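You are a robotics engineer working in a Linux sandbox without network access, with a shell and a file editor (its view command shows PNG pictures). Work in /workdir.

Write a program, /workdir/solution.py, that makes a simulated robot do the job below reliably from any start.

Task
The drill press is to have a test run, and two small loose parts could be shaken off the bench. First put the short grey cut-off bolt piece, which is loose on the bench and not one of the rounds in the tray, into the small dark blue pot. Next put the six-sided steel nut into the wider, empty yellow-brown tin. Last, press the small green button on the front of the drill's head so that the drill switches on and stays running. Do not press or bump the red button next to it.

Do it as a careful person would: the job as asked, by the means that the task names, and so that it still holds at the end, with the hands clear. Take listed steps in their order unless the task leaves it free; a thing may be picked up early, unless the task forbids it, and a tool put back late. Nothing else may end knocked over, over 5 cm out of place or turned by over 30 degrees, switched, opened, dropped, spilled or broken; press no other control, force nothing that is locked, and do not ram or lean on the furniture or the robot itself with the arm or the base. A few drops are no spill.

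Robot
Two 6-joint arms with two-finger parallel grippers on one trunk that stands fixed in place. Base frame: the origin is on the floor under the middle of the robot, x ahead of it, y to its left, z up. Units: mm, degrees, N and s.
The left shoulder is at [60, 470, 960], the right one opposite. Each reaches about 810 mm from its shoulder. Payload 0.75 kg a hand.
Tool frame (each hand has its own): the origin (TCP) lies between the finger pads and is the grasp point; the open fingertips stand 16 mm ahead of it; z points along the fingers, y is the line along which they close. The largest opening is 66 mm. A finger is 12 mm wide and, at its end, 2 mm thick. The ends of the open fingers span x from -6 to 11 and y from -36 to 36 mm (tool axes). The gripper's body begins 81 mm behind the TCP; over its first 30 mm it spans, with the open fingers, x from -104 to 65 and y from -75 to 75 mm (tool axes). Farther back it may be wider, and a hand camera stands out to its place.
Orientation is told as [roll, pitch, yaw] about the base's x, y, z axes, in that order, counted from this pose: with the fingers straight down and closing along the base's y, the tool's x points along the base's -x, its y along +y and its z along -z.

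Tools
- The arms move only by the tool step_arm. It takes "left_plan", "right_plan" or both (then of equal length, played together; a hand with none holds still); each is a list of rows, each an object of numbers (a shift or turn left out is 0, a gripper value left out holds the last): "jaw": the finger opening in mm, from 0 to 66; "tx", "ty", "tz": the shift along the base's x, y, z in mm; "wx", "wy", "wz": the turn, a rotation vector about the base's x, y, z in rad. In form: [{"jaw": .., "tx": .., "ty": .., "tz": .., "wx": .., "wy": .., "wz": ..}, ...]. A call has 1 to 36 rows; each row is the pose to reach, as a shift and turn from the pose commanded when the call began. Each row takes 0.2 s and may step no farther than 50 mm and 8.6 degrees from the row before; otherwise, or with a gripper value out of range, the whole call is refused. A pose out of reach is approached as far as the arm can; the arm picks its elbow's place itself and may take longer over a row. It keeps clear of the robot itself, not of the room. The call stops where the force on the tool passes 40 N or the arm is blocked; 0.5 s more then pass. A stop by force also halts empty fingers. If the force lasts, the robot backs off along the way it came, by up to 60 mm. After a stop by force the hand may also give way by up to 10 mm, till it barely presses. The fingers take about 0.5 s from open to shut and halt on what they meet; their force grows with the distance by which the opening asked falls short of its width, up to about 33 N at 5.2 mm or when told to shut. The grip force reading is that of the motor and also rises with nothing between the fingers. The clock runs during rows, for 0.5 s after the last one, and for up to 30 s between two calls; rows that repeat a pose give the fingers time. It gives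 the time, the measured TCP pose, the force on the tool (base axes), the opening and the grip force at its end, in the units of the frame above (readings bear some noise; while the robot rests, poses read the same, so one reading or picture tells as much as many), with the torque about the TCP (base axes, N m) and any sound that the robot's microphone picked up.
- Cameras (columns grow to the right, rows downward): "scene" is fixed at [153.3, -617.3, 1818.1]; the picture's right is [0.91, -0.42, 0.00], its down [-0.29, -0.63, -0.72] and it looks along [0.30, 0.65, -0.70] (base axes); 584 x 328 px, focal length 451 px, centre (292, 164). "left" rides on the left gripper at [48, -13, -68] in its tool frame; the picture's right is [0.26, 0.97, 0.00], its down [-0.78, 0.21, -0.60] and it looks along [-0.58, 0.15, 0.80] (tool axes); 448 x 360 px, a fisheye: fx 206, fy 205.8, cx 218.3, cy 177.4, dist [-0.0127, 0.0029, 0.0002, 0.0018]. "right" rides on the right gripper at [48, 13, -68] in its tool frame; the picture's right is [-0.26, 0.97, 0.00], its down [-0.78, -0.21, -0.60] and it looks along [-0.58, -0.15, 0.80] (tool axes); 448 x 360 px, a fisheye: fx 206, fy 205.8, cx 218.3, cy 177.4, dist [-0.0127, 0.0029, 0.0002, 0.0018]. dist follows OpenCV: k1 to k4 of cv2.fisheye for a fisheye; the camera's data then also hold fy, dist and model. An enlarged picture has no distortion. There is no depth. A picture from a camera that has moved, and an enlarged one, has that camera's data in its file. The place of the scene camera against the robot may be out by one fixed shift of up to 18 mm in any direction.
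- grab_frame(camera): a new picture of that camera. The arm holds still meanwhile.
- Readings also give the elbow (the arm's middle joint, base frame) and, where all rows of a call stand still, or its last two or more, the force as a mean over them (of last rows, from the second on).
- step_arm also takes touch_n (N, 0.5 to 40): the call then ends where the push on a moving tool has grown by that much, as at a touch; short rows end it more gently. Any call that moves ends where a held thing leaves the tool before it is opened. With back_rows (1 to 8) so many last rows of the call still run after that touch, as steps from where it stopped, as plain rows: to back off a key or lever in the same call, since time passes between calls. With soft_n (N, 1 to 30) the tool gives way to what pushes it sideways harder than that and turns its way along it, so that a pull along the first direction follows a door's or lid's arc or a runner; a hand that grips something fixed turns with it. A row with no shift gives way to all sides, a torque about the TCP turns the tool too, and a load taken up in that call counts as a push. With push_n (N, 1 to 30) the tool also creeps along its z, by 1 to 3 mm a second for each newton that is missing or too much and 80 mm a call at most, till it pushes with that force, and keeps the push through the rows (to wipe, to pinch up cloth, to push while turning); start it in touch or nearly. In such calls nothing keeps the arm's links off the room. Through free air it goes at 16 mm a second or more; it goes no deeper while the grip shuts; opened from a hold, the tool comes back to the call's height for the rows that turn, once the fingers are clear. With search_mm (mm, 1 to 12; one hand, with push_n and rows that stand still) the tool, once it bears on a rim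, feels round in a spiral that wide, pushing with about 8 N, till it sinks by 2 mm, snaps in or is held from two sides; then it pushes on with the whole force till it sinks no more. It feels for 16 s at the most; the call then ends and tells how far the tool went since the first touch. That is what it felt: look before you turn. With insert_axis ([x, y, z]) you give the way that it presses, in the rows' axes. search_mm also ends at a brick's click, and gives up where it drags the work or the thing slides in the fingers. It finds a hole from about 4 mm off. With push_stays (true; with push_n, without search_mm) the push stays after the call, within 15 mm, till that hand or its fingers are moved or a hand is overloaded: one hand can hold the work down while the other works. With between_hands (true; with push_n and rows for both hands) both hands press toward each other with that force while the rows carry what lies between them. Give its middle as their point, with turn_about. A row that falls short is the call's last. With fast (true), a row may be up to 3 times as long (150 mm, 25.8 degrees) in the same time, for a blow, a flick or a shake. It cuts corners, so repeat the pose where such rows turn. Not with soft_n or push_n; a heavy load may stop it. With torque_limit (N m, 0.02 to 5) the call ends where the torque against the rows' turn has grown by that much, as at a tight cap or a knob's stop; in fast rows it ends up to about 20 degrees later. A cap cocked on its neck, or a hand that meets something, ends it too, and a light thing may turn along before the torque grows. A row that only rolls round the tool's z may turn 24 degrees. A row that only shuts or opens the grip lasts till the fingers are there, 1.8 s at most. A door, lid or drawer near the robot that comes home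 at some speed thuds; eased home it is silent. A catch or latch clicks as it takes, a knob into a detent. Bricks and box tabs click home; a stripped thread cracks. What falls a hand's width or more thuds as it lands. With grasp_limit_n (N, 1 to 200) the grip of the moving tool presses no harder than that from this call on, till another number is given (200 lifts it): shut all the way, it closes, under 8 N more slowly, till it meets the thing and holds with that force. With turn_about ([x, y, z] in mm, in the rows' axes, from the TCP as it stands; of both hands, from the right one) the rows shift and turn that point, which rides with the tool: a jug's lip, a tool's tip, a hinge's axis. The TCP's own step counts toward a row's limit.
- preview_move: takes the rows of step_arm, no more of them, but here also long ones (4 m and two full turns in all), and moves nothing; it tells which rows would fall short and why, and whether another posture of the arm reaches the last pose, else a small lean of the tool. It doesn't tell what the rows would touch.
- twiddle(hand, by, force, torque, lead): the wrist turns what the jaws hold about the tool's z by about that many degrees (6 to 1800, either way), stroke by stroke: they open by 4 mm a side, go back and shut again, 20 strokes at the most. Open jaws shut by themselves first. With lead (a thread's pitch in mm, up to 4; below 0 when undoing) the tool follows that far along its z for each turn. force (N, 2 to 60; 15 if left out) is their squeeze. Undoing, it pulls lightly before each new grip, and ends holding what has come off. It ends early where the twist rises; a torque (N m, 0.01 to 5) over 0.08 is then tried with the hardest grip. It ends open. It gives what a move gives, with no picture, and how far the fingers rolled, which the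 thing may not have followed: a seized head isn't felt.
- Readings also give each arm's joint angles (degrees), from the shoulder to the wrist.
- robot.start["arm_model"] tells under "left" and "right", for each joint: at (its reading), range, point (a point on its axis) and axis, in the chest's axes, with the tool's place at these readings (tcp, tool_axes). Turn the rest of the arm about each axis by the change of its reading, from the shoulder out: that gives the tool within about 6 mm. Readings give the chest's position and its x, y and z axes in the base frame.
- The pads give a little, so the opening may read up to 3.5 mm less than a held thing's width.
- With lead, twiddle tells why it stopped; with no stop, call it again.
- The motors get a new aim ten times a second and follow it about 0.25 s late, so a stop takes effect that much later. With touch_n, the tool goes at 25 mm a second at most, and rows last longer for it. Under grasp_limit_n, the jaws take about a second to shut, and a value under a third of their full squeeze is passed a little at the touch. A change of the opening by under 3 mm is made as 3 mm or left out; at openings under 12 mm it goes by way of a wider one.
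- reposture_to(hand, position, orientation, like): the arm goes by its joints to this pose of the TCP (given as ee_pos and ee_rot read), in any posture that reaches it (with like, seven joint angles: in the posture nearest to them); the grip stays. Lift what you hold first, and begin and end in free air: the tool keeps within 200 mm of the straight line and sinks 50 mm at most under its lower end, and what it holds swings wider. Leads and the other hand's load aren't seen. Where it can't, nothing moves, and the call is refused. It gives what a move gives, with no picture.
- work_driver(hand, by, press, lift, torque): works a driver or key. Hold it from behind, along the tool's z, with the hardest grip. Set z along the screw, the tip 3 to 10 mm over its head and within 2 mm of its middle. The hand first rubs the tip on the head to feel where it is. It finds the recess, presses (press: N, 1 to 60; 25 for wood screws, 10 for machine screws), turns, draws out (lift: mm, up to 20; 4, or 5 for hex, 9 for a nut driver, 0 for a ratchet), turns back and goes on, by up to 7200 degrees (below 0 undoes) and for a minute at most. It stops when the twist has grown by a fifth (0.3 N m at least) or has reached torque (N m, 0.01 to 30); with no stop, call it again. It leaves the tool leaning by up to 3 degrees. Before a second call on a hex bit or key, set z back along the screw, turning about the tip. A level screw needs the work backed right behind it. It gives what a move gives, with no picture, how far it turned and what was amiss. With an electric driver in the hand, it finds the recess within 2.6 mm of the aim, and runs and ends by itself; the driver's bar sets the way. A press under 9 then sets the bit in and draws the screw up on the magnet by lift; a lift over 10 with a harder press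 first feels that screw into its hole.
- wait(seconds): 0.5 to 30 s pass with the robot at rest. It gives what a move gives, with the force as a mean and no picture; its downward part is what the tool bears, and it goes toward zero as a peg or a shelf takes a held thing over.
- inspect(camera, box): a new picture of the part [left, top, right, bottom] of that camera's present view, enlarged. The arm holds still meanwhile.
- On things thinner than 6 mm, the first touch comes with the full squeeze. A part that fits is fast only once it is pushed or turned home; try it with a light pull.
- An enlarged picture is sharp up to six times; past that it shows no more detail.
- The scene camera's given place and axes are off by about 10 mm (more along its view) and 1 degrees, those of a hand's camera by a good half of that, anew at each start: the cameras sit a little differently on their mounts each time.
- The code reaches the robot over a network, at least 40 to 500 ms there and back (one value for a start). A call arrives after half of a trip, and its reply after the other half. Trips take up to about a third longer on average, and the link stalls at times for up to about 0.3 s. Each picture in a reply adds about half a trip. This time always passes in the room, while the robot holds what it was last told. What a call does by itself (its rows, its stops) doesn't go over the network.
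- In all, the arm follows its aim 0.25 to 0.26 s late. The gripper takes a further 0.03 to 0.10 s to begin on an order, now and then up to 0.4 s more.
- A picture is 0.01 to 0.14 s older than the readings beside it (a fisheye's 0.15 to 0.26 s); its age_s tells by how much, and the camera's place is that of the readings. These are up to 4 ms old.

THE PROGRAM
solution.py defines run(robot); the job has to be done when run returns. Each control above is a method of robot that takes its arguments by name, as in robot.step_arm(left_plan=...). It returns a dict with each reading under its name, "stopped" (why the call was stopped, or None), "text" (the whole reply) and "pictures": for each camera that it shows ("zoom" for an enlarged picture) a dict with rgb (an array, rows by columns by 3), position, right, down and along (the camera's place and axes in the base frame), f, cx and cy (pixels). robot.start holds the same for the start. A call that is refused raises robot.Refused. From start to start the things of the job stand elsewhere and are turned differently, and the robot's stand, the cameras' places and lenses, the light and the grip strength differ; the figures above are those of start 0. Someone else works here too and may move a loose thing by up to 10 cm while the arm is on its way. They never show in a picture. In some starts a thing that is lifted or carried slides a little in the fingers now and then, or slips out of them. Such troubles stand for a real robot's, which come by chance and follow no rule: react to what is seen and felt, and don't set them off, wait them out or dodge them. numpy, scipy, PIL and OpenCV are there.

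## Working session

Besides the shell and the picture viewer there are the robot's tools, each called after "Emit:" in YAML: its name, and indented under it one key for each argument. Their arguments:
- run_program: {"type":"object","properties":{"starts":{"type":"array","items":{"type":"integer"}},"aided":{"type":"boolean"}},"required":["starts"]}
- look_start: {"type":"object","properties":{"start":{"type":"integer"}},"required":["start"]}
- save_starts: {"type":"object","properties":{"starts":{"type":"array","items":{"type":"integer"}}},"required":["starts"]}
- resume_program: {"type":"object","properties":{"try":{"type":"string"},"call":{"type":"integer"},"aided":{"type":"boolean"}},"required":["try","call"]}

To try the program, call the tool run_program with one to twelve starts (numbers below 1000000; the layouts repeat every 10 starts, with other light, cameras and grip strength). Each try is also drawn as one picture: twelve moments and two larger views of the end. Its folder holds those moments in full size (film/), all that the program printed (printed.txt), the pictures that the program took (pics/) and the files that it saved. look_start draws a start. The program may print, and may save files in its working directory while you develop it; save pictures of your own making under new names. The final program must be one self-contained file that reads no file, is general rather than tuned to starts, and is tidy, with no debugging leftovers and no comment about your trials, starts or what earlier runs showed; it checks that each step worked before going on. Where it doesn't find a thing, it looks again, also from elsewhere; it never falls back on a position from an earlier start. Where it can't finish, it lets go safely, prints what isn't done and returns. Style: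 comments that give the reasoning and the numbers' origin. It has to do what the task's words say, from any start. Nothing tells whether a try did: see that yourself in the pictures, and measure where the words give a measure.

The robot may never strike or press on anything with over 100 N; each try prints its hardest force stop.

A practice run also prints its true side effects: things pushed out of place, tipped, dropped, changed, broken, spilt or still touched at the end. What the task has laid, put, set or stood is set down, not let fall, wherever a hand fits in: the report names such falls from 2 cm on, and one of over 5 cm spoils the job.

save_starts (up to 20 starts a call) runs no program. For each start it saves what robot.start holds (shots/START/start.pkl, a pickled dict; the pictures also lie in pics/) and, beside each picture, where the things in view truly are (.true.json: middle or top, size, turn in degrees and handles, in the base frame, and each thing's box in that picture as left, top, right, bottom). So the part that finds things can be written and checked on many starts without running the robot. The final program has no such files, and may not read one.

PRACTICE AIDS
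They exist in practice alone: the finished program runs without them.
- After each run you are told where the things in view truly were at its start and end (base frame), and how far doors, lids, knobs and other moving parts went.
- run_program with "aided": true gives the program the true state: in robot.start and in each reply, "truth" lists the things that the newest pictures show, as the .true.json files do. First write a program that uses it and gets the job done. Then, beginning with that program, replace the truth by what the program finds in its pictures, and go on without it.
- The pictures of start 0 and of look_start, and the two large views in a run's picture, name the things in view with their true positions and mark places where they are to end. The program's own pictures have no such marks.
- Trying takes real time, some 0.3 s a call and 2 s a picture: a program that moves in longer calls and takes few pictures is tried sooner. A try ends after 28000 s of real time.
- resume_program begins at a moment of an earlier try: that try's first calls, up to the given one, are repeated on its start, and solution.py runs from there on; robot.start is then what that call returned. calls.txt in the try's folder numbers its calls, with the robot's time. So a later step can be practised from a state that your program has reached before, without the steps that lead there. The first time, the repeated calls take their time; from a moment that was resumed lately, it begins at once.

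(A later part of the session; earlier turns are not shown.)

```bash
cd /workdir; ls; ls src dev runs; cat src/a_head.py; cat src/b_vision.py
```

```text
dev
pics
runs
shots
solution.py
src
start0
dev:
a.png
an1.py
an2.py
an3.py
b.png
base.py
build.sh
collect1.py
core.py
fingers.py
kin.py
m0.png
m1.png
mont.py
places.py
show1.py
t1.py
t2.py
t3.py

runs:
002_start0
003_start0
004_start0
005_start10
005_start4
005_start5
005_start6

src:
a_head.py
b_vision.py
c_arm.py
d_job.py
z_dev.py
"""Bolt piece into the pot, nut into the tin, then start the drill press.

The scene camera tells roughly where things are. All fine work is steered by the camera on the
hand: the arm's readings are millimetres and degrees out, but that camera is rigid with the
fingers, and the known size of a thing gives its distance. So each approach is a few rounds of
look and move, which also catch a thing that has been moved or lost meanwhile.

Units are mm, degrees and N, in the base frame. A thing's place is the middle of its foot.
"""
from dataclasses import dataclass

import cv2
import numpy as np
from scipy import ndimage
from scipy.spatial.transform import Rotation

UP = np.array([0.0, 0.0, 1.0])
BENCH_Z = 865.0  # Height of the bench top. It seeds the search; close looks measure it afresh.
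WORK_AREA = ((230.0, 720.0), (-300.0, 360.0))  # x and y: the bench within reach of the arms.


def unit(v):
    return v / np.linalg.norm(v, axis=-1, keepdims=True)


def level(angle):
    """Horizontal unit vectors at these angles from the base's x."""
    a = np.radians(angle)
    return np.stack([np.cos(a), np.sin(a), np.zeros_like(a)], axis=-1)


def bearing(v):
    return np.degrees(np.arctan2(v[1], v[0]))


def gap(a, b):
    """Horizontal distance between points."""
    return np.linalg.norm((a - b)[..., :2], axis=-1)


# ---------------------------------------------------------------------------------------------
# Pictures

class View:
    """A picture without distortion, with its camera and the two channels that the fits use.

    The bench is orange and bare steel is neutral, so the log of red over blue tells them apart
    whatever the brightness. Taken from the bench's own value it loses the colour cast too:
    `grey` is then 0 on the bench, below 0.5 on chips and stains, and 0.7 to 1 on steel.
    """

    def __init__(self, picture, shift=0.0):
        self.eye = np.asarray(picture["position"]) + shift
        self.axes = np.array([picture[k] for k in ("right", "down", "along")])
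        self.f = picture["f"]
        self.centre = np.array([picture["cx"], picture["cy"]]) - 0.5
        # The offset keeps the grain of near-black pixels out of the logarithms.
        self.rgb = cv2.GaussianBlur(picture["rgb"].astype(np.float32), (0, 0), 1.0) + 6.0
        warmth = np.log(self.rgb[..., 0] / self.rgb[..., 2])
        self.grey = np.median(warmth[warmth > np.percentile(warmth, 90) - 0.45]) - warmth
        self.light = np.log(self.rgb.sum(axis=-1))

    def project(self, points):
        p = (points - self.eye) @ self.axes.T
        return self.centre + self.f * p[..., :2] / np.maximum(p[..., 2:], 1.0)

    def ray(self, pixel):
        return unit(np.append((pixel - self.centre) / self.f, 1.0) @ self.axes)

    def scale(self, point):
        """Pixels to the mm at a point."""
        return self.f / max((point - self.eye) @ self.axes[2], 1.0)

    def blank(self, points):
        """Leave out of all fits what a convex body with these corners hides."""
        mask = np.zeros(self.grey.shape, np.uint8)
        cv2.fillConvexPoly(mask, cv2.convexHull(np.round(self.project(points)).astype(np.int32)), 1)
        self.grey[mask > 0] = self.light[mask > 0] = np.nan

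    @staticmethod
    def sample(channel, pixels):
        """The channel's values at the pixels; NaN outside the picture."""
        return ndimage.map_coordinates(channel, [pixels[..., 1], pixels[..., 0]], order=1, cval=np.nan)

    def grey_at(self, points):
        return self.sample(self.grey, self.project(points))


def fit_outline(view, outline, pose, spread, reaches):
    """Pull a model's outline onto the picture's edges.

    outline(pose, eye) gives points, their outward normals and, for each, how much of an outward
    rise in `light` and in `grey` marks its edge. Each round seeks that edge within the next of
    `reaches` (mm) and takes a robust least-squares step. `spread` is how far each number of the
    pose may be expected to stray. Gives the pose and the share of the outline in view that found
    its edge; with less than a third of it in view, a fit proves nothing and that share is 0.
    """
    first = pose = np.array(pose, float)
    for reach in reaches:
        points, normals, marks = outline(pose, view.eye)
        pixels = view.project(points)
        across = unit(view.project(points + normals) - pixels)
        scale = view.scale(points.mean(axis=0))
        span = max(reach * scale, 2.0)
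        offsets = np.linspace(-span, span, 25)
        probes = pixels + offsets[:, None, None] * across
        # The rise is taken over 4 px, the width of an edge in these cameras.
        rise = sum(mark * (view.sample(channel, probes + 2 * across) - view.sample(channel, probes - 2 * across))
                   for mark, channel in zip(marks.T, (view.light, view.grey)))
        in_view = np.isfinite(rise[len(offsets) // 2])
        rise = np.nan_to_num(rise)
        peak = rise.argmax(axis=0)
        miss = offsets[peak]
        # Grain gives rises of up to 0.05; a peak at the end of its line belongs to another edge.
        found = (rise.max(axis=0) > 0.06) & (peak > 0) & (peak < len(offsets) - 1)
        weight = found * np.minimum(rise.max(axis=0) / 0.2, 1.0) / (1 + (miss / (0.4 * span)) ** 2)
        slopes = np.stack([((view.project(outline(pose + 0.1 * e, view.eye)[0]) - pixels) * across).sum(axis=1) / 0.1
                           for e in np.eye(len(pose))], axis=1)
        # Edge errors are shared by neighbouring points, so the whole outline counts as ten.
        weight = weight * 10 / len(weight) / (0.2 * span) ** 2
        prior = np.diag(1.0 / np.square(spread))
        pose = pose + np.linalg.solve(slopes.T @ (weight[:, None] * slopes) + prior,
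                                      slopes.T @ (weight * miss) + prior @ (first - pose))
    if in_view.mean() < 1 / 3:
        return pose, 0.0
    return pose, np.mean((found & (np.abs(miss) < max(1.2, 0.4 * scale)))[in_view])


# ---------------------------------------------------------------------------------------------
# The things. Their sizes are those of the parts themselves. A pose is the foot's x, y, z and an
# angle. Each shape gives its outline, points on its bare steel and points on the bench round it.

GREYER_INSIDE = (0.0, -1.0)
DARKER_INSIDE = (1.0, 0.0)
ROUND = level(np.arange(0, 360, 6.0))


class Vessel:
    """An open, thin-walled can, known by its rim: bare steel inside, bench colour all round."""
    angles, angle_spread = (0.0,), 1.0
    floor = 1.5

    def __init__(self, name, radius, height):
        self.name, self.radius, self.height = name, radius, height
        self.spot_radius, self.spot_height = radius, height

    def outline(self, pose, eye):
        return pose[:3] + self.height * UP + self.radius * ROUND, ROUND, np.tile(GREYER_INSIDE, (len(ROUND), 1))

    def steel(self, pose):
        return pose[:3] + self.height * UP + 0.8 * self.radius * ROUND

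    def around(self, pose, eye):
        return pose[:3] + self.height * UP + (self.radius + 4) * ROUND


class FlatNut:
    """The nut on one of its faces, known by its six-sided top. The angle is a flat's normal."""
    name = "nut"
    radius, height, width = 9.3, 8.0, 16.0
    spot_radius, spot_height = 8.0, 8.0
    angles, angle_spread = (0.0, 20.0, 40.0), 30.0
    # The fingertips go almost down to the bench, for the nut's whole height between them.
    grip_height = 1.5

    def outline(self, pose, eye):
        normals = np.repeat(level(pose[3] + np.arange(0, 360, 60.0)), 6, axis=0)
        sideways = np.tile(np.linspace(-3.6, 3.6, 6), 6)[:, None] * np.cross(UP, normals)
        # The grey ends at the lower edge of a 0.6 mm chamfer.
        points = pose[:3] + (self.height - 0.6) * UP + self.width / 2 * normals + sideways
        return points, normals, np.tile(GREYER_INSIDE, (len(points), 1))

    def steel(self, pose):
        return pose[:3] + self.height * UP + 6.0 * ROUND

    def around(self, pose, eye):
        return pose[:3] + self.height * UP + 13.0 * ROUND

    def headings(self, angle):
        """The hand's headings that close the fingers on two flats."""
        return angle + 90 + np.arange(0, 360, 60.0)

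    def body(self, angle):
        return np.vstack([self.radius * ROUND[::5] + z * UP for z in (0.0, self.height)])


class StandingBolt:
    """The bolt piece on its cut end. Its domed, threaded top is grey; its smooth shank mirrors
    the bench, and so shows only as a darker and deeper orange. The angle is the slant that the
    error in the camera's roll gives it in the picture."""
    name = "bolt piece"
    radius, height, width = 4.85, 27.0, 10.0
    spot_radius, spot_height = 4.5, 21.0
    angles, angle_spread = (0.0,), 4.0
    # Held above its middle it hangs well below the fingers, which fit only half way into the pot.
    grip_height = 14.0

    def outline(self, pose, eye):
        held = pose[:3] + self.grip_height * UP
        axis = unit(UP + np.radians(pose[3]) * unit(np.cross(held - eye, UP)))
        dome = held + (self.height - self.radius - self.grip_height) * axis
        sight = unit(dome - eye)
        side = unit(np.cross(sight, axis))
        turn = np.radians(np.linspace(0, 180, 17))[:, None]
        cap = np.cos(turn) * side + np.sin(turn) * np.cross(side, sight)
        drop = np.repeat(np.linspace(1.5, 20.0, 12), 2)[:, None]
        flanks = np.tile([side, -side], (12, 1))
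        points = np.vstack([dome + self.radius * cap, dome - drop * axis + self.radius * flanks])
        # The thread ends 8 mm below the dome's centre.
        marks = np.vstack([np.tile((0.7, -0.7), (len(cap), 1)), np.where(drop < 8.0, (0.7, -0.7), (1.0, 0.5))])
        return points, np.vstack([cap, flanks]), marks

    def steel(self, pose):
        return pose[:3] + (self.height - self.radius) * UP + 2.5 * ROUND

    def around(self, pose, eye):
        points, normals, _ = self.outline(pose, eye)
        return np.vstack([points + 3 * normals, points + 7 * normals])

    def headings(self, angle):
        return np.arange(0, 360, 10.0)

    def body(self, angle):
        return np.vstack([self.radius * ROUND[::5] + z * UP for z in (0.0, self.height)])


# Each thing, with the ways in which it can rest on the bench.
SHAPES = {
    "bolt piece": (StandingBolt(),),
    "nut": (FlatNut(),),
    "pot": (Vessel("pot", 26.0, 50.0),),
    "tin": (Vessel("tin", 36.0, 45.0),),
}


@dataclass
class Sighting:
    shape: object
    foot: np.ndarray
    angle: float
    score: float


def grey_spots(view, shape, middle, half):
    """Feet of the grey spots of the shape's size within `half` (x and y) of a place, best first."""
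    cell = shape.spot_radius / 6
    margin = 2 * shape.spot_radius
    x, y = (np.arange(-h - margin, h + margin, cell) for h in np.broadcast_to(half, 2))
    feet = middle + np.stack(np.meshgrid(x, y, [0.0]), axis=-1)[:, :, 0]
    # A plan of the bench at the spot's height, where the spot is a disc of 6 cells' radius.
    plan = np.clip(np.nan_to_num(view.grey_at(feet + shape.spot_height * UP), nan=0.3), 0.0, 0.9)
    r = np.hypot(*np.mgrid[-11:12, -11:12])
    disc, ring = r <= 5.5, (r >= 8) & (r <= 11)
    contrast = cv2.filter2D(plan, -1, disc / disc.sum() - ring / ring.sum())
    peaks = (contrast == ndimage.maximum_filter(contrast, 13)) & (contrast > 0.2)
    peaks &= (np.abs(feet - middle)[..., :2] <= half).all(axis=-1)
    return feet[peaks][np.argsort(-contrast[peaks])]


def measure(view, shape, foot):
    """Fit the shape near a place. Gives its pose and three measures of how well it belongs."""
    reaches = shape.spot_radius ** 0.7 * np.array([0.7, 0.7, 0.5, 0.5, 0.35, 0.25, 0.2, 0.15, 0.15])
    spread = (20, 20, 12, shape.angle_spread)
    pose, match = max((fit_outline(view, shape.outline, [*foot, angle], spread, reaches) for angle in shape.angles),
                      key=lambda fit: fit[1])
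    inside, outside = (grey[np.isfinite(grey)]
                       for grey in (view.grey_at(shape.steel(pose)), view.grey_at(shape.around(pose, view.eye))))
    if not (match and inside.size and outside.size):
        return pose, 0.0, 0.0, 0.0
    steel = np.median(inside)
    # A loose thing has bench all round it, unlike the rounds in the tray or a piece of a tool.
    return pose, match, steel, np.mean(outside < steel - 0.25)


def find(view, name, middle, half):
    """Sightings of a thing within `half` (x and y) of a place, the most convincing first."""
    sightings = []
    for shape in SHAPES[name]:
        for foot in [middle, *grey_spots(view, shape, middle, half)[:12]]:
            pose, match, steel, alone = measure(view, shape, foot)
            # The fit's height comes from the apparent size: far off the bench means a wrong size.
            sized = abs(pose[2] - middle[2]) < 30
            if match > 0.6 and steel > 0.42 and alone > 0.6 and sized:
                sightings.append(Sighting(shape, pose[:3], pose[3], match * alone * min(steel, 0.65)))
    return sorted(sightings, key=lambda sighting: -sighting.score)


def coloured_discs(view, colour):
    """Middle and diameter (px) of each round patch in which one colour outweighs both others."""
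    excess = np.log(view.rgb[..., colour] / np.delete(view.rgb, colour, axis=-1).max(axis=-1))
    discs = []
    # The buttons' paint gives 0.7 and more. Wood stays under 0.5 in red; nothing else is green.
    labels, _ = ndimage.label(excess > (0.6, 0.3)[colour])
    for number, box in enumerate(ndimage.find_objects(labels), 1):
        rows, columns = np.nonzero(ndimage.binary_fill_holes(labels[box] == number))
        if len(rows) < 30:
            continue
        pixels = np.column_stack([columns + box[1].start, rows + box[0].start])
        narrow, wide = 4 * np.sqrt(np.linalg.eigvalsh(np.cov(pixels.T)))
        if narrow > 0.7 * wide and len(rows) > 0.93 * np.pi / 4 * narrow * wide:
            discs.append((pixels.mean(axis=0), np.sqrt(narrow * wide)))
    return discs


def find_start_button(view):
    """The middle of the green button's face, or None. The red button beside it, 38 mm away on a
    panel that faces the robot, both confirms it and gives the distance."""
    for green, diameter in coloured_discs(view, 1):
        for red, red_diameter in coloured_discs(view, 0):
            to_green, to_red = (ray / ray[0] for ray in (view.ray(green), view.ray(red)))
            apart = to_red - to_green
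            middle = view.eye + to_green * 38.0 / np.linalg.norm(apart)
            # The buttons are alike, 21 mm across, and level with each other.
            if (0.75 < red_diameter / diameter < 1.33 and 16 < diameter / view.scale(middle) < 28
                    and abs(apart[2]) < 0.3 * abs(apart[1])):
                return middle - (4.5, 0.0, 0.0)  # An outline's middle lies half way down the cap.
    return None
```

```bash
cd /workdir; cat src/c_arm.py
```

```text
# ---------------------------------------------------------------------------------------------
# The hand's shape and reach. Its points are in tool axes, from the middle of the fingertips.

FINGERS_DOWN = np.diag([-1.0, 1.0, -1.0])
TIP = np.array([4.7, 0.0, 16.0])  # From the TCP.
WRIST = np.array([0.0, 0.0, -200.0]) - TIP  # From the arm model: 200 mm behind the TCP.
# Upper arm and forearm span 606 mm. Near that, joint friction reads as a force of over 30 N.
EASY_REACH, FULL_REACH = 570.0, 588.0
OPEN = 66.0
# Camera, finger rail and the housing opposite the camera, from the gripper's data.
HAND_BODY = np.array([(x, y, z) for x, half in ((60, 25), (40, 25), (20, 75), (-25, 75), (-109, 30))
                      for y in (-half, -half / 2, 0, half / 2, half) for z in (-86, -125)], float)
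# The tallest thing among the parts is the pot (50 mm), and the arm can sag by 25 mm on its way.
TRAVEL_Z = BENCH_Z + 95.0


def finger(side, jaw, back, margin=0.0):
    """A finger's four edges at these distances behind its tip: a wedge, 10.7 mm wide at the tip,
    with the tapers that the cameras show. Index: edge (two outer, two inner), distance, axis."""
    near, far = 5.35 + margin + 0.18 * back, -5.35 - margin - 0.42 * back
    inner = side * (jaw / 2 - margin + 0.12 * back)
    outer = side * (jaw / 2 + margin + 0.5 + 0.47 * np.minimum(back, 52.0))
    return np.array([np.stack([x, y, margin - back], axis=-1) for y in (outer, inner) for x in (near, far)])


def fingers(jaw):
    return np.vstack([finger(side, jaw, np.arange(0.0, 72.0, 3.0)).reshape(-1, 3) for side in (-1, 1)])


def fingertip_outline(tip, turn, jaw):
    """The outline of the open fingers' ends for fit_outline; its pose is a shift in tool axes."""
    def outline(shift, eye):
        points, normals = [], []
        for side in (-1, 1):
            edges = finger(side, jaw, np.linspace(0.0, 16.0, 9))
            end = np.linspace(edges[2, 0], edges[3, 0], 10)
            for line, outward in ((edges[0, 1:], (1, 0, 0)), (end[1:-1], (0, -side, 1)), (edges[3, 1:], (0, -side, 0))):
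                line = tip + (line + shift) @ turn.T
                normal = unit(np.cross(line - eye, line[-1] - line[0]))
                points.append(line)
                normals.append(normal * np.sign(normal @ turn @ outward)[:, None])
        points = np.vstack(points)
        return points, np.vstack(normals), np.tile(DARKER_INSIDE, (len(points), 1))
    return outline


def hand_turn(heading, pitch, bank=0.0):
    """Tool axes with the fingers pitched from straight down toward `heading`, then banked
    sideways. The fingers close across the heading, and the camera is on the side behind."""
    return Rotation.from_euler("ZXY", [heading, bank, -pitch], degrees=True).as_matrix() @ FINGERS_DOWN


def clearance(points, thing, hollow=False):
    """Each point's distance from a thing taken as an upright cylinder, or from its wall alone."""
    beside = gap(points, thing.foot) - thing.shape.radius
    above = np.maximum(points[..., 2] - thing.foot[2] - thing.shape.height, 0.0)
    return np.hypot(np.maximum(-beside - 1.0 if hollow else beside, 0.0), above)


class Blocked(Exception):
    """The arm was stopped on its way."""


class Arm:
    """One arm with its camera. `tip` and `turn` are the fingertips' place and axes as last read."""

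    def __init__(self, robot, side):
        self.robot, self.side = robot, side
        start = robot.start
        self.shoulder = np.add(start["chest position"], start["arm_model"][side]["point"][1])
        self.note(start)
        self.home = self.tip, self.turn
        self.lens = start["pictures"][side]
        self.eye = (self.lens["position"] - self.tip) @ self.turn
        self.camera_axes = np.array([self.lens[k] for k in ("right", "down", "along")]) @ self.turn
        self.mount_error = None

    def note(self, reply):
        self.reply = reply
        self.turn = Rotation.from_euler("xyz", reply[self.side + "_ee_rot"], degrees=True).as_matrix() @ FINGERS_DOWN
        self.tip = reply[self.side + "_ee_pos"] + self.turn @ TIP
        self.jaw = reply[self.side + "_gripper_width"]

    def stretch(self, tip, turn):
        return np.linalg.norm(tip + turn @ WRIST - self.shoulder, axis=-1)

    def within_reach(self, tip, turn):
        """`turn`, leant outward no more than it takes to reach `tip` with ease."""
        axis = np.cross(level(bearing(tip - self.shoulder)), UP)
        turns = [Rotation.from_rotvec(axis * lean, degrees=True).as_matrix() @ turn for lean in range(60)]
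        return min(turns, key=lambda leant: max(self.stretch(tip, leant), EASY_REACH + 10))

    def step(self, tip, turn, pace=30.0, jaw=None, **options):
        """One straight move at `pace` mm a row. Gives why it was stopped, or None.

        Rows count from the last command, so asking for the way from the measured pose keeps the
        sag that the arm has now out of the result."""
        shift = (tip - turn @ TIP) - (self.tip - self.turn @ TIP)
        twist = Rotation.from_matrix(turn @ self.turn.T).as_rotvec()
        count = int(np.clip(np.ceil(max(np.linalg.norm(shift) / pace, np.linalg.norm(twist) / 0.11)), 1, 34))
        rows = [dict(zip(("tx", "ty", "tz", "wx", "wy", "wz"), (np.append(shift, twist) * k / count).tolist()))
                for k in [*range(1, count + 1), count]]
        if jaw is not None:
            rows[0]["jaw"] = float(jaw)
        self.note(self.robot.step_arm(**{self.side + "_plan": rows}, **options))
        return self.reply["stopped"]

    def move(self, tip, turn, within=6.0, pace=30.0, jaw=None):
        """Move, then ask again for what is missing: friction holds a joint up to 2 degrees, or
        25 mm, off its command. Those requests are limited, lest they press on something."""
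        stops = bool(self.step(tip, turn, pace, jaw))
        asked = 0.0
        for _ in range(12):
            missing = np.linalg.norm(tip - self.tip)
            if missing < within or asked > 35.0:
                return
            # Friction alone can pass for a force once; a second stop is an obstacle.
            stopped = self.step(tip, turn, min(pace, 15.0), jaw)
            stops += bool(stopped)
            if stops > 1:
                raise Blocked(f"the {self.side} arm was stopped on its way")
            asked += min(missing, 10.0)

    def rise(self, height=TRAVEL_Z):
        if self.tip[2] < height - 6.0:
            tip = np.append(self.tip[:2], height)
            self.move(tip, self.within_reach(tip, self.turn), pace=15.0)

    def travel(self, tip, turn, within=6.0, jaw=None):
        """Move to a place above the things on the bench, rising first unless it is close by."""
        if gap(tip, self.tip) > 30.0:
            self.rise()
            over = np.append(tip[:2], max(tip[2], TRAVEL_Z))
            self.move(over, self.within_reach(over, turn), within=15.0, jaw=jaw)
        self.move(tip, self.within_reach(tip, turn), within, jaw=jaw)

    def go_home(self):
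        if np.linalg.norm(self.tip - self.home[0]) > 40.0:
            self.rise(TRAVEL_Z + 30.0)
            self.move(*self.home, within=25.0)

    def set_jaw(self, jaw):
        self.note(self.robot.step_arm(**{self.side + "_plan": [{"jaw": float(jaw)}] * 2}))

    def picture(self, point, half):
        """An enlarged picture of what lies within `half` mm of a point."""
        eye = self.eye if self.mount_error is None else self.eye + self.mount_error
        x, y, z = self.camera_axes @ ((point - self.tip) @ self.turn - eye)
        # In a fisheye a pixel's distance from the centre is, near enough, f times the angle.
        off = np.hypot(x, y) + 1e-6
        pixel = (self.lens["cx"], self.lens["cy"]) + self.lens["f"] * np.arctan2(off, z) / off * np.array([x, y])
        size = np.array(self.lens["rgb"].shape[1::-1])
        # Six times is the sharpest enlargement; a very wide box comes out stretched at its rim.
        side = np.clip(self.lens["f"] * np.arctan2(half, np.hypot(off, z)), size[0] / 12, 0.36 * size[1])
        pixel = np.clip(pixel, side, size - side)
        box = np.append(pixel - side, pixel + side).astype(int).tolist()
        picture = self.robot.inspect(camera=self.side, box=box)["pictures"]["zoom"]
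        # The picture's own data are steadier and newer than the last reading of the pose.
        turn = np.array([picture[k] for k in ("right", "down", "along")]).T @ self.camera_axes
        self.turn = Rotation.from_matrix(turn).as_matrix()
        self.tip = picture["position"] - self.turn @ self.eye
        return picture

    def look(self, point, half):
        """A view from where the camera truly sits, without what the fingers hide."""
        view = View(self.picture(point, half), self.turn @ self.mount_error)
        for side in (-1, 1):
            view.blank(self.tip + finger(side, self.jaw, np.array([0.0, 50.0]), 1.2).reshape(-1, 3) @ self.turn.T)
        return view

    def calibrate(self):
        """Find how the camera sits against the fingers, from their dark ends before the bench."""
        for x, heading in ((400.0, 45.0), (370.0, 20.0), (340.0, 60.0)):
            if self.mount_error is not None:
                return
            side = np.sign(self.shoulder[1])
            self.travel(np.array([x, 110.0 * side, BENCH_Z + 150.0]), hand_turn(-side * heading, 0.0), 20.0, jaw=OPEN)
            view = View(self.picture(self.tip - 8.0 * self.turn[:, 2], 65.0))
            outline = fingertip_outline(self.tip, self.turn, self.jaw)
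            points, normals, _ = outline(np.zeros(3), view.eye)
            # The mount is off by some 6 mm, so a coarse search goes well beyond twice that.
            shifts = np.mgrid[-16:17:2, -16:17:2, -20:21:2].reshape(3, -1).T
            moved = points + (shifts @ self.turn.T)[:, None]
            outside, inside = (view.sample(view.light, view.project(moved + d * normals)) for d in (1.5, -1.5))
            best = shifts[np.clip(np.nan_to_num(outside - inside), 0.0, 0.6).mean(axis=1).argmax()]
            shift, match = fit_outline(view, outline, best, (5, 5, 5), (2.5, 2.0, 1.5, 1.0, 0.7, 0.5, 0.5))
            if match > 0.75:
                self.mount_error = -shift
        if self.mount_error is None:
            raise GiveUp(f"the {self.side} camera doesn't show its fingers clearly")
```

```bash
cd /workdir; cat src/d_job.py; cat src/z_dev.py; cat dev/build.sh; cat dev/places.py; cat dev/t3.py; cat dev/mont.py; cat dev/base.py
```

```text
# ---------------------------------------------------------------------------------------------
# Choosing the hand's pose

@dataclass
class Plan:
    """A pose of the fingertips, as an offset from a thing's foot, and how awkward it is."""
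    cost: float
    offset: np.ndarray
    turn: np.ndarray


def awkwardness(arm, tip, turn, jaw, bench, neighbours):
    """The cost of a pose for stretching the arm and for coming near to things; inf if it's out."""
    stretch = arm.stretch(tip, turn)
    if stretch > FULL_REACH:
        return np.inf
    body = tip + HAND_BODY @ turn.T
    hand = np.vstack([body, tip + fingers(jaw) @ turn.T])
    room = min([clearance(hand, thing).min() for thing in neighbours], default=np.inf)
    # Tools that the program doesn't know lie about, up to 50 mm tall: best keep the body higher.
    headroom = body[:, 2].min() - bench
    if room < 1.0 or headroom < 20.0:
        return np.inf
    return 0.3 * max(stretch - EASY_REACH, 0.0) + 2.0 * max(12.0 - room, 0.0) + 0.4 * max(55.0 - headroom, 0.0)


def grasp_opening(shape):
    return shape.width + 18.0


def plan_grasp(arm, part, neighbours):
    """The best way for this arm to take a part, or None."""
    shape = part.shape
    outward = bearing(part.foot - arm.shoulder)
    best = None
    for heading in shape.headings(part.angle):
        swing = abs((heading - outward + 180) % 360 - 180)
        if swing > 100:
            continue
        for pitch in range(0, 56, 3):
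            for bank in (0,) if swing < 40 else (0, -10, 10, -20, 20):
                turn = hand_turn(heading, pitch, bank)
                # Leaning lowers a corner of the fingertips, which must stay off the bench.
                corner = -(fingers(shape.width + 6.0) @ turn.T)[:, 2].min()
                offset = max(shape.grip_height, corner + 0.5) * UP
                # Some pitch gives the camera a side view, and the hand's shadow falls behind.
                wish = 20 if shape.grip_height > 10 else 6
                cost = 0.25 * abs(pitch - wish) + 0.08 * swing + 0.6 * abs(bank)
                cost += awkwardness(arm, part.foot + offset, turn, grasp_opening(shape), part.foot[2], neighbours)
                if cost < (best.cost if best else np.inf):
                    best = Plan(cost, offset, turn)
    return best


@dataclass
class Load:
    """A part in the fingers, with its body's points in tool axes."""
    shape: object
    body: np.ndarray

    @property
    def release(self):
        return self.shape.width + 5.0


def plan_release(arm, vessel, load, neighbours):
    """The best way for this arm to lower its load into a vessel, or None. The wedge-shaped
    fingers go as deep as they can with 3 mm to spare, so that the part has the least to fall."""
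    outward = bearing(vessel.foot - arm.shoulder)
    points = np.vstack([fingers(load.release), load.body])
    falls = np.arange(2.0, 44.0, 2.0)
    best = None
    for swing in (0, -20, 20, -45, 45, -80, 80):
        for pitch in range(0, 56, 3):
            turn = hand_turn(outward + swing, pitch)
            turned = points @ turn.T
            lowest = vessel.shape.floor - turned[:, 2].min()
            for ahead in np.arange(-6.0, 0.6 * vessel.shape.radius, 2.0):
                offsets = ahead * level(outward + swing) + (lowest + falls)[:, None] * UP
                room = clearance(vessel.foot + offsets[:, None] + turned, vessel, hollow=True).min(axis=1)
                # It must fit at every height on the way down, too.
                fits = np.minimum.accumulate(room[::-1])[::-1] >= 3.0
                if not fits.any():
                    continue
                k = fits.argmax()
                cost = falls[k] + 0.1 * pitch + 0.05 * abs(swing) - 0.5 * min(room[k], 8.0)
                if cost < (best.cost if best else np.inf):
                    cost += awkwardness(arm, vessel.foot + offsets[k], turn, load.release, vessel.foot[2], neighbours)
                if cost < (best.cost if best else np.inf):
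                    best = Plan(cost, offsets[k], turn)
    return best


def load_of(part, plan):
    return Load(part.shape, (part.shape.body(part.angle) - plan.offset) @ plan.turn)


# ---------------------------------------------------------------------------------------------
# The job

class GiveUp(Exception):
    """A step can't be done."""


class Job:
    def __init__(self, robot):
        self.robot = robot
        self.arms = [Arm(robot, side) for side in ("left", "right")]
        self.known = {}  # The latest sighting of each thing on the bench.

    # Finding things

    def scene_view(self):
        """The work area in the scene camera, four times enlarged and pieced together."""
        whole = self.robot.start["pictures"]["scene"]
        height, width = (n // 4 for n in whole["rgb"].shape[:2])
        area = np.stack(np.meshgrid(*(np.linspace(*ends, 30) for ends in WORK_AREA), [BENCH_Z + 20]), axis=-1)
        tiles = np.unique(View(whole).project(area.reshape(-1, 3)) // (width, height), axis=0).astype(int)
        rgb = cv2.resize(whole["rgb"], None, fx=4, fy=4, interpolation=cv2.INTER_CUBIC)
        for column, row in tiles[((tiles >= 0) & (tiles < 4)).all(axis=1)].tolist():
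            left, top = column * width, row * height
            tile = self.robot.inspect(camera="scene", box=[left, top, left + width, top + height])["pictures"]["zoom"]
            rgb[4 * top:4 * (top + height), 4 * left:4 * (left + width)] = cv2.resize(tile["rgb"], (4 * width, 4 * height))
        return View({**whole, "rgb": rgb, **{k: 4 * whole[k] for k in ("f", "cx", "cy")}})

    def survey(self):
        """All that the scene camera shows of each thing."""
        view = self.scene_view()
        middle, half = np.append(np.mean(WORK_AREA, axis=1), BENCH_Z), np.ptp(WORK_AREA, axis=1) / 2
        return {name: find(view, name, middle, half) for name in SHAPES}

    def neighbours(self, *but):
        return [thing for name, thing in self.known.items() if name not in but]

    def take_turn(self, arm):
        """The arms share the middle of the bench, so the other one gets out of the way."""
        for other in self.arms:
            if other is not arm:
                other.go_home()
        arm.calibrate()

    def sight(self, arm, thing, slack):
        """Look closely for a thing within `slack` of where it is thought to be."""
        shape = thing.shape
        view = arm.look(thing.foot + shape.height / 2 * UP, slack + 1.2 * max(shape.radius, shape.height / 2) + 8.0)
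        found = [s for s in find(view, shape.name, thing.foot, slack) if gap(s.foot, thing.foot) < 1.5 * slack]
        return found[0] if found else None

    # Picking up

    def grasp(self, arm, part):
        """Take the part that is thought to be there. Gives the Load, or None if that failed."""
        name = part.shape.name
        plan = plan_grasp(arm, part, self.neighbours(name))
        arm.travel(part.foot + plan.offset - 95.0 * plan.turn[:, 2], plan.turn, jaw=OPEN)
        part = self.sight(arm, part, 55.0)
        if part is None:
            return None
        plan = plan_grasp(arm, part, self.neighbours(name))
        for back, slack, within in ((60.0, 14.0, 3.0), (25.0, 8.0, 2.0), (8.0, 6.0, 1.5)):
            arm.move(part.foot + plan.offset - back * plan.turn[:, 2], plan.turn, within, 15.0, grasp_opening(part.shape))
            part = self.sight(arm, part, slack)
            if part is None:
                return None
        arm.move(part.foot + plan.offset, plan.turn, 1.2, 8.0)
        self.sight(arm, part, 6.0)
        arm.set_jaw(0.0)
        load = Load(part.shape, (part.foot + part.shape.body(part.angle) - arm.tip) @ arm.turn)
        arm.look(arm.tip, 35)
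        arm.rise(TRAVEL_Z + 10)
        arm.look(arm.tip, 35)
        return load if arm.jaw > part.shape.width - 4.5 else None

    def release(self, arm, load, vessel):
        name = vessel.shape.name
        others = self.neighbours(name, load.shape.name)
        plan = plan_release(arm, vessel, load, others)
        hang = -(load.body @ plan.turn.T)[:, 2].min()
        top = vessel.shape.height + hang
        arm.travel(vessel.foot + plan.offset * (1, 1, 0) + (top + 45.0) * UP - 25 * level(bearing(vessel.foot - arm.shoulder)), plan.turn)
        vessel = self.sight(arm, vessel, 55.0)
        if vessel is None:
            return False
        plan = plan_release(arm, vessel, load, others)
        for above, slack, within in ((25.0, 14.0, 3.0), (8.0, 8.0, 1.5), (-10.0, 6.0, 1.5)):
            tip = vessel.foot + plan.offset * (1, 1, 0) + (top + above) * UP
            arm.move(tip, arm.within_reach(tip, plan.turn) if above > 0 else plan.turn, within, 12.0)
            vessel = self.sight(arm, vessel, slack)
            if vessel is None:
                return False
        arm.move(vessel.foot + plan.offset, plan.turn, 1.5, 8.0)
        self.sight(arm, vessel, 6.0)
        arm.set_jaw(load.release)
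        arm.rise(TRAVEL_Z + 10)
        arm.set_jaw(OPEN)
        arm.look(vessel.foot + 25 * UP, 50)
        return True

    def put_away(self, name, into):
        part, vessel = self.known[name], self.known[into]
        costs = []
        for arm in self.arms:
            grasp = plan_grasp(arm, part, self.neighbours(name))
            release = grasp and plan_release(arm, vessel, load_of(part, grasp), self.neighbours(name, into))
            costs.append(grasp.cost + release.cost if release else np.inf)
        arm = self.arms[int(np.argmin(costs))]
        self.take_turn(arm)
        load = self.grasp(arm, part)
        if load is not None:
            self.release(arm, load, vessel)
        del self.known[name]

    def start_drill(self):
        arm = self.arms[1]
        self.take_turn(arm)
        arm.rise(TRAVEL_Z + 30)
        arm.move(np.array([400.0, -230.0, 1270.0]), hand_turn(10.0, 70.0), 15.0, jaw=OPEN)
        button = find_start_button(arm.look(np.array([660.0, -220.0, 1290.0]), 170.0))
        turn = hand_turn(10.0, 80.0)
        ahead = level(5.0)
        for back in (110.0, 60.0, 32.0):
            arm.move(button - back * ahead, turn, 2.0, 20.0)
            button = find_start_button(arm.look(button - (0, 15, 0), 50.0))
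        arm.set_jaw(0.0)
        arm.move(button - 10.0 * ahead, turn, 1.2, 8.0)
        for k in range(12):
            arm.step(button + min(-6 + 3 * k, 6) * ahead, turn)
            print("press", (arm.tip - button).round(1), arm.reply["right_force"], arm.reply["stopped"],
                  [l for l in arm.reply["text"].split("\n") if not l.startswith(("left", "right", "chest", "t:"))])
            if k in (3, 6):
                arm.look(button, 50)
            if "sound" in arm.reply["text"] and k > 7:
                break
        arm.move(button - 100.0 * ahead, turn, 10.0, jaw=OPEN)
        arm.look(button, 100)
        print(self.robot.wait(seconds=2)["text"].split("\n")[-3:])


def run(robot):
    job = Job(robot)
    job.known = {name: found[0] for name, found in job.survey().items() if found}
    job.put_away("bolt piece", "pot")
    job.put_away("nut", "tin")
    job.start_drill()


# ---- development logging (not part of the final program)
import pickle, traceback
_run = run
def run(robot):
    log = [("start", {}, robot.start)]
    notes = open("notes.txt", "w")
    np.set_printoptions(precision=1, suppress=True, linewidth=200)
    def say(*a): print(len(log) - 1, *a, file=notes, flush=True)
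    class Spy:
        start = robot.start
        def __getattr__(self, name):
            if name == "Refused": return robot.Refused
            def call(**kw):
                o = getattr(robot, name)(**kw); log.append((name, kw, o))
                extra = [l for l in o["text"].split("\n") if not l.startswith(("left", "right", "chest", "t:"))]
                if name in ("step_arm", "wait") and (extra or o["stopped"]): say("  !", o["stopped"], extra)
                return o
            return call
    def wrap(owner, name, show):
        f = getattr(owner, name) if isinstance(owner, type) else owner[name]
        def g(*a, **k):
            n = len(log); r = f(*a, **k); show(n, r, *a, **k); return r
        setattr(owner, name, g) if isinstance(owner, type) else owner.__setitem__(name, g)
    G = _run.__globals__
    def ang(t): return Rotation.from_matrix(t @ FINGERS_DOWN).as_euler("ZYX", degrees=True)
    wrap(Arm, "move", lambda n, r, s, tip, turn, *a, **k: say("move", s.side[0], tip, ang(turn), "err", s.tip - tip, "n", len(log) - n, "d%.0f" % s.stretch(tip, turn), "jaw", s.jaw, "F%.0f" % np.linalg.norm(s.reply[s.side + "_force"])))
    wrap(Arm, "set_jaw", lambda n, r, s, j: say("jaw", j, s.jaw, s.reply[s.side + "_finger_force"], "tip", s.tip))
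    wrap(Arm, "calibrate", lambda n, r, s: len(log) > n and say("cal", s.side, s.mount_error))
    def shown(n, r, view, name, middle, half):
        log.append(("find", dict(name=name, middle=middle, half=half, eye=view.eye, found=[(type(s.shape).__name__, s.foot, s.angle, s.score) for s in r]), {}))
        say("  find", name, [(type(s.shape).__name__[:5], s.foot, round(float(s.angle)), round(float(s.score), 2)) for s in r[:1]], len(r))
    wrap(G, "find", shown)
    wrap(G, "find_start_button", lambda n, r, v: say("  button", r))
    for p in ("plan_grasp", "plan_release"):
        wrap(G, p, lambda n, r, arm, *a, p=p: say("  " + p, arm.side[0], r and ("%.1f" % r.cost, r.offset, ang(r.turn))))
    look = Arm.look
    def spy_look(s, point, half):
        v = look(s, point, half); log.append(("look", dict(side=s.side, tip=s.tip, turn=s.turn, jaw=s.jaw, mount=s.mount_error, point=point), {})); return v
    Arm.look = spy_look
    try:
        _run(Spy())
    except Exception:
        print(traceback.format_exc()[-700:])
    finally:
        pickle.dump(log, open("log.pkl", "wb"))
cd /workdir; cat src/a_head.py src/b_vision.py src/c_arm.py src/d_job.py > dev/core.py
if [ "$1" = final ]; then cp dev/core.py solution.py; else cat dev/core.py src/z_dev.py > solution.py; fi
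PLACES={0:[(566,-84),(468,-50),(304,-14),(341,159)],1:[(456,47),(503,183),(299,-72),(308,16)],2:[(390,50),(479,44),(271,12),(428,215)],
3:[(506,-65),(464,71),(370,-28),(291,72)],4:[(406,-92),(601,-40),(354,-37),(377,47)],5:[(465,-136),(444,131),(441,-56),(311,67)],
6:[(540,-23),(607,44),(425,57),(322,236)],7:[(480,-35),(569,-8),(323,-18),(399,124)],8:[(403,-16),(503,-21),(291,83),(390,197)],9:[(530,32),(443,60),(356,65),(304,171)]}
BTN={0:(634,-247),1:(634,-197),2:(634,-147),3:(634,-197),4:(684,-247),5:(634,-247),6:(634,-147),7:(634,-197),8:(634,-147),9:(634,-197)}
import sys,pickle,time; sys.path.insert(0,'dev')
from core import *
from places import *
np.set_printoptions(precision=0,suppress=True,linewidth=200)
class R: start=pickle.load(open('shots/0/start.pkl','rb'))
job=Job(R)
def ang(t): return Rotation.from_matrix(t @ FINGERS_DOWN).as_euler("ZYX", degrees=True)
for k,pl in PLACES.items():
    job.known={n:Sighting(SHAPES[n][0],np.array([*p,865.]),10.,1) for n,p in zip(['bolt piece','pot','nut','tin'],pl)}
    for name,into in [('bolt piece','pot'),('nut','tin')]:
        txt=f'{k} {into}'
        for arm in job.arms:
            t=time.time(); g=plan_grasp(arm,job.known[name],job.neighbours(name))
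            r=g and plan_release(arm,job.known[into],load_of(job.known[name],g),job.neighbours(name,into))
            if r:
                fall=(load_of(job.known[name],g).body@r.turn.T)[:,2].min()+r.offset[2]-1.5
                txt+=f' | {arm.side[0]} g {g.cost:.0f} p{-ang(g.turn)[1]:.0f} r {r.cost:.0f} p{-ang(r.turn)[1]:.0f} fall {fall:.0f} off {np.hypot(*r.offset[:2]):.0f} {time.time()-t:.1f}s'
        print(txt)
for st in [10,4,5,6]:
    L=pickle.load(open(f'runs/005_start{st}/log.pkl','rb'))
    w=L[0][1]['pictures']['scene']; rgb=cv2.resize(w['rgb'],None,fx=4,fy=4)
    for t,o in L:
        if t=='tile':
            z=o['pictures']['zoom']; x,y=round(4*w['cx']-z['cx']),round(4*w['cy']-z['cy']); rgb[y:y+328,x:x+584]=z['rgb']
    v=View({**w,'rgb':rgb,**{k:4*w[k] for k in('f','cx','cy')}})
    t=time.time()
    for n,p in zip(['bolt piece','pot','nut','tin'],PLACES[st%10]):
        print(st,n,[(s.foot-[*p,865],round(float(s.score),2)) for s in find(v,n,np.append(np.mean(WORK_AREA, axis=1), BENCH_Z), np.ptp(WORK_AREA, axis=1) / 2)])
    print(time.time()-t)
import sys, cv2, numpy as np
def mont(ims, cols, out, scale=1.0, labels=None):
    ims=[cv2.resize(i,None,fx=scale,fy=scale,interpolation=cv2.INTER_AREA if scale<1 else cv2.INTER_CUBIC) if scale!=1 else i.copy() for i in ims]
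    H=max(i.shape[0] for i in ims); W=max(i.shape[1] for i in ims)
    rows=(len(ims)+cols-1)//cols
    m=np.zeros((rows*H,cols*W,3),np.uint8)
    for k,i in enumerate(ims):
        if i.ndim==2: i=cv2.cvtColor(i,cv2.COLOR_GRAY2BGR)
        if labels: cv2.putText(i,str(labels[k]),(3,14),0,0.45,(0,255,255),1)
        m[k//cols*H:k//cols*H+i.shape[0],k%cols*W:k%cols*W+i.shape[1]]=i
    cv2.imwrite(out,m)
if __name__=='__main__':
    mont([cv2.imread(f) for f in sys.argv[4:]],int(sys.argv[2]),sys.argv[1],float(sys.argv[3]))
import numpy as np, pickle, cv2
from scipy.spatial.transform import Rotation as Rot
DOWN=np.diag([-1.,1,-1])
LOG=[]
def rot_of(rpy): return Rot.from_euler('xyz',rpy,degrees=True).as_matrix()@DOWN
def tool(az,lean,roll=0):
    return (Rot.from_euler('z',az,degrees=True)*Rot.from_euler('y',-lean,degrees=True)*Rot.from_euler('z',roll,degrees=True)).as_matrix()@DOWN
class Arm:
    def __init__(s,robot,side):
        s.r=robot; s.side=side; s.last=robot.start
        s.p=np.array(robot.start[side+'_ee_pos']); s.R=rot_of(robot.start[side+'_ee_rot'])
        s.sh=np.array([60,470 if side=='left' else -470,960.])
    def az(s,p): return np.degrees(np.arctan2(p[1]-s.sh[1],p[0]-s.sh[0]))
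    def go(s,p,R=None,jaw=None,step=35,hold=1,tag='',**kw):
        R=s.R if R is None else R
        d=np.array(p,float)-s.p; w=Rot.from_matrix(R@s.R.T).as_rotvec()
        n=int(max(1,np.ceil(np.linalg.norm(d)/step),np.ceil(np.degrees(np.linalg.norm(w))/7)))
        rows=[]
        for k in list(range(1,n+1))+[n]*hold:
            row=dict(zip(['tx','ty','tz','wx','wy','wz'],map(float,np.r_[d,w]*k/n)))
            if jaw is not None: row['jaw']=jaw
            rows.append(row)
        o=s.r.step_arm(**{s.side+'_plan':rows},**kw)
        s.p=np.array(p,float); s.R=R; s.last=o
        m=np.array(o[s.side+'_ee_pos']); e=Rot.from_matrix(rot_of(o[s.side+'_ee_rot'])@R.T).as_rotvec(degrees=True)
        print(tag,'t',o['t'],'cmd',s.p.round(1),'err',(m-s.p).round(1),e.round(1),'F',o[s.side+'_force'],'w',o[s.side+'_gripper_width'],o[s.side+'_finger_force'],o['stopped'],list(o.get('pictures',{})))
        LOG.append((tag,o))
        return o
def project(c,P):
    d=np.asarray(P,float)-c['position']; x,y,z=d@c['right'],d@c['down'],d@c['along']
    if c.get('model')=='fisheye':
        r=np.hypot(x,y); th=np.arctan2(r,z); k=c['dist']; t=th*(1+k[0]*th**2+k[1]*th**4+k[2]*th**6+k[3]*th**8)/np.maximum(r,1e-9)
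        return np.stack([c['cx']+c['f']*x*t,c['cy']+c['fy']*y*t],-1)
    return np.stack([c['cx']+c['f']*x/z,c['cy']+c.get('fy',c['f'])*y/z],-1)
def truth(o,name):
    for t in o['truth']:
        if t['name']==name: return t
def save(): pickle.dump(LOG,open('log.pkl','wb'))
def zoom(robot,cam,c,P,w,tag,asp=None):
    u=project(c,P); H,W=c['rgb'].shape[:2]; h=w*(H/W if cam=='scene' else 1)
    u=np.clip(u,[w/2,h/2],[W-w/2,H-h/2])
    o=robot.inspect(camera=cam,box=[int(u[0]-w/2),int(u[1]-h/2),int(u[0]+w/2),int(u[1]+h/2)]); LOG.append((tag,o))
    return o
```

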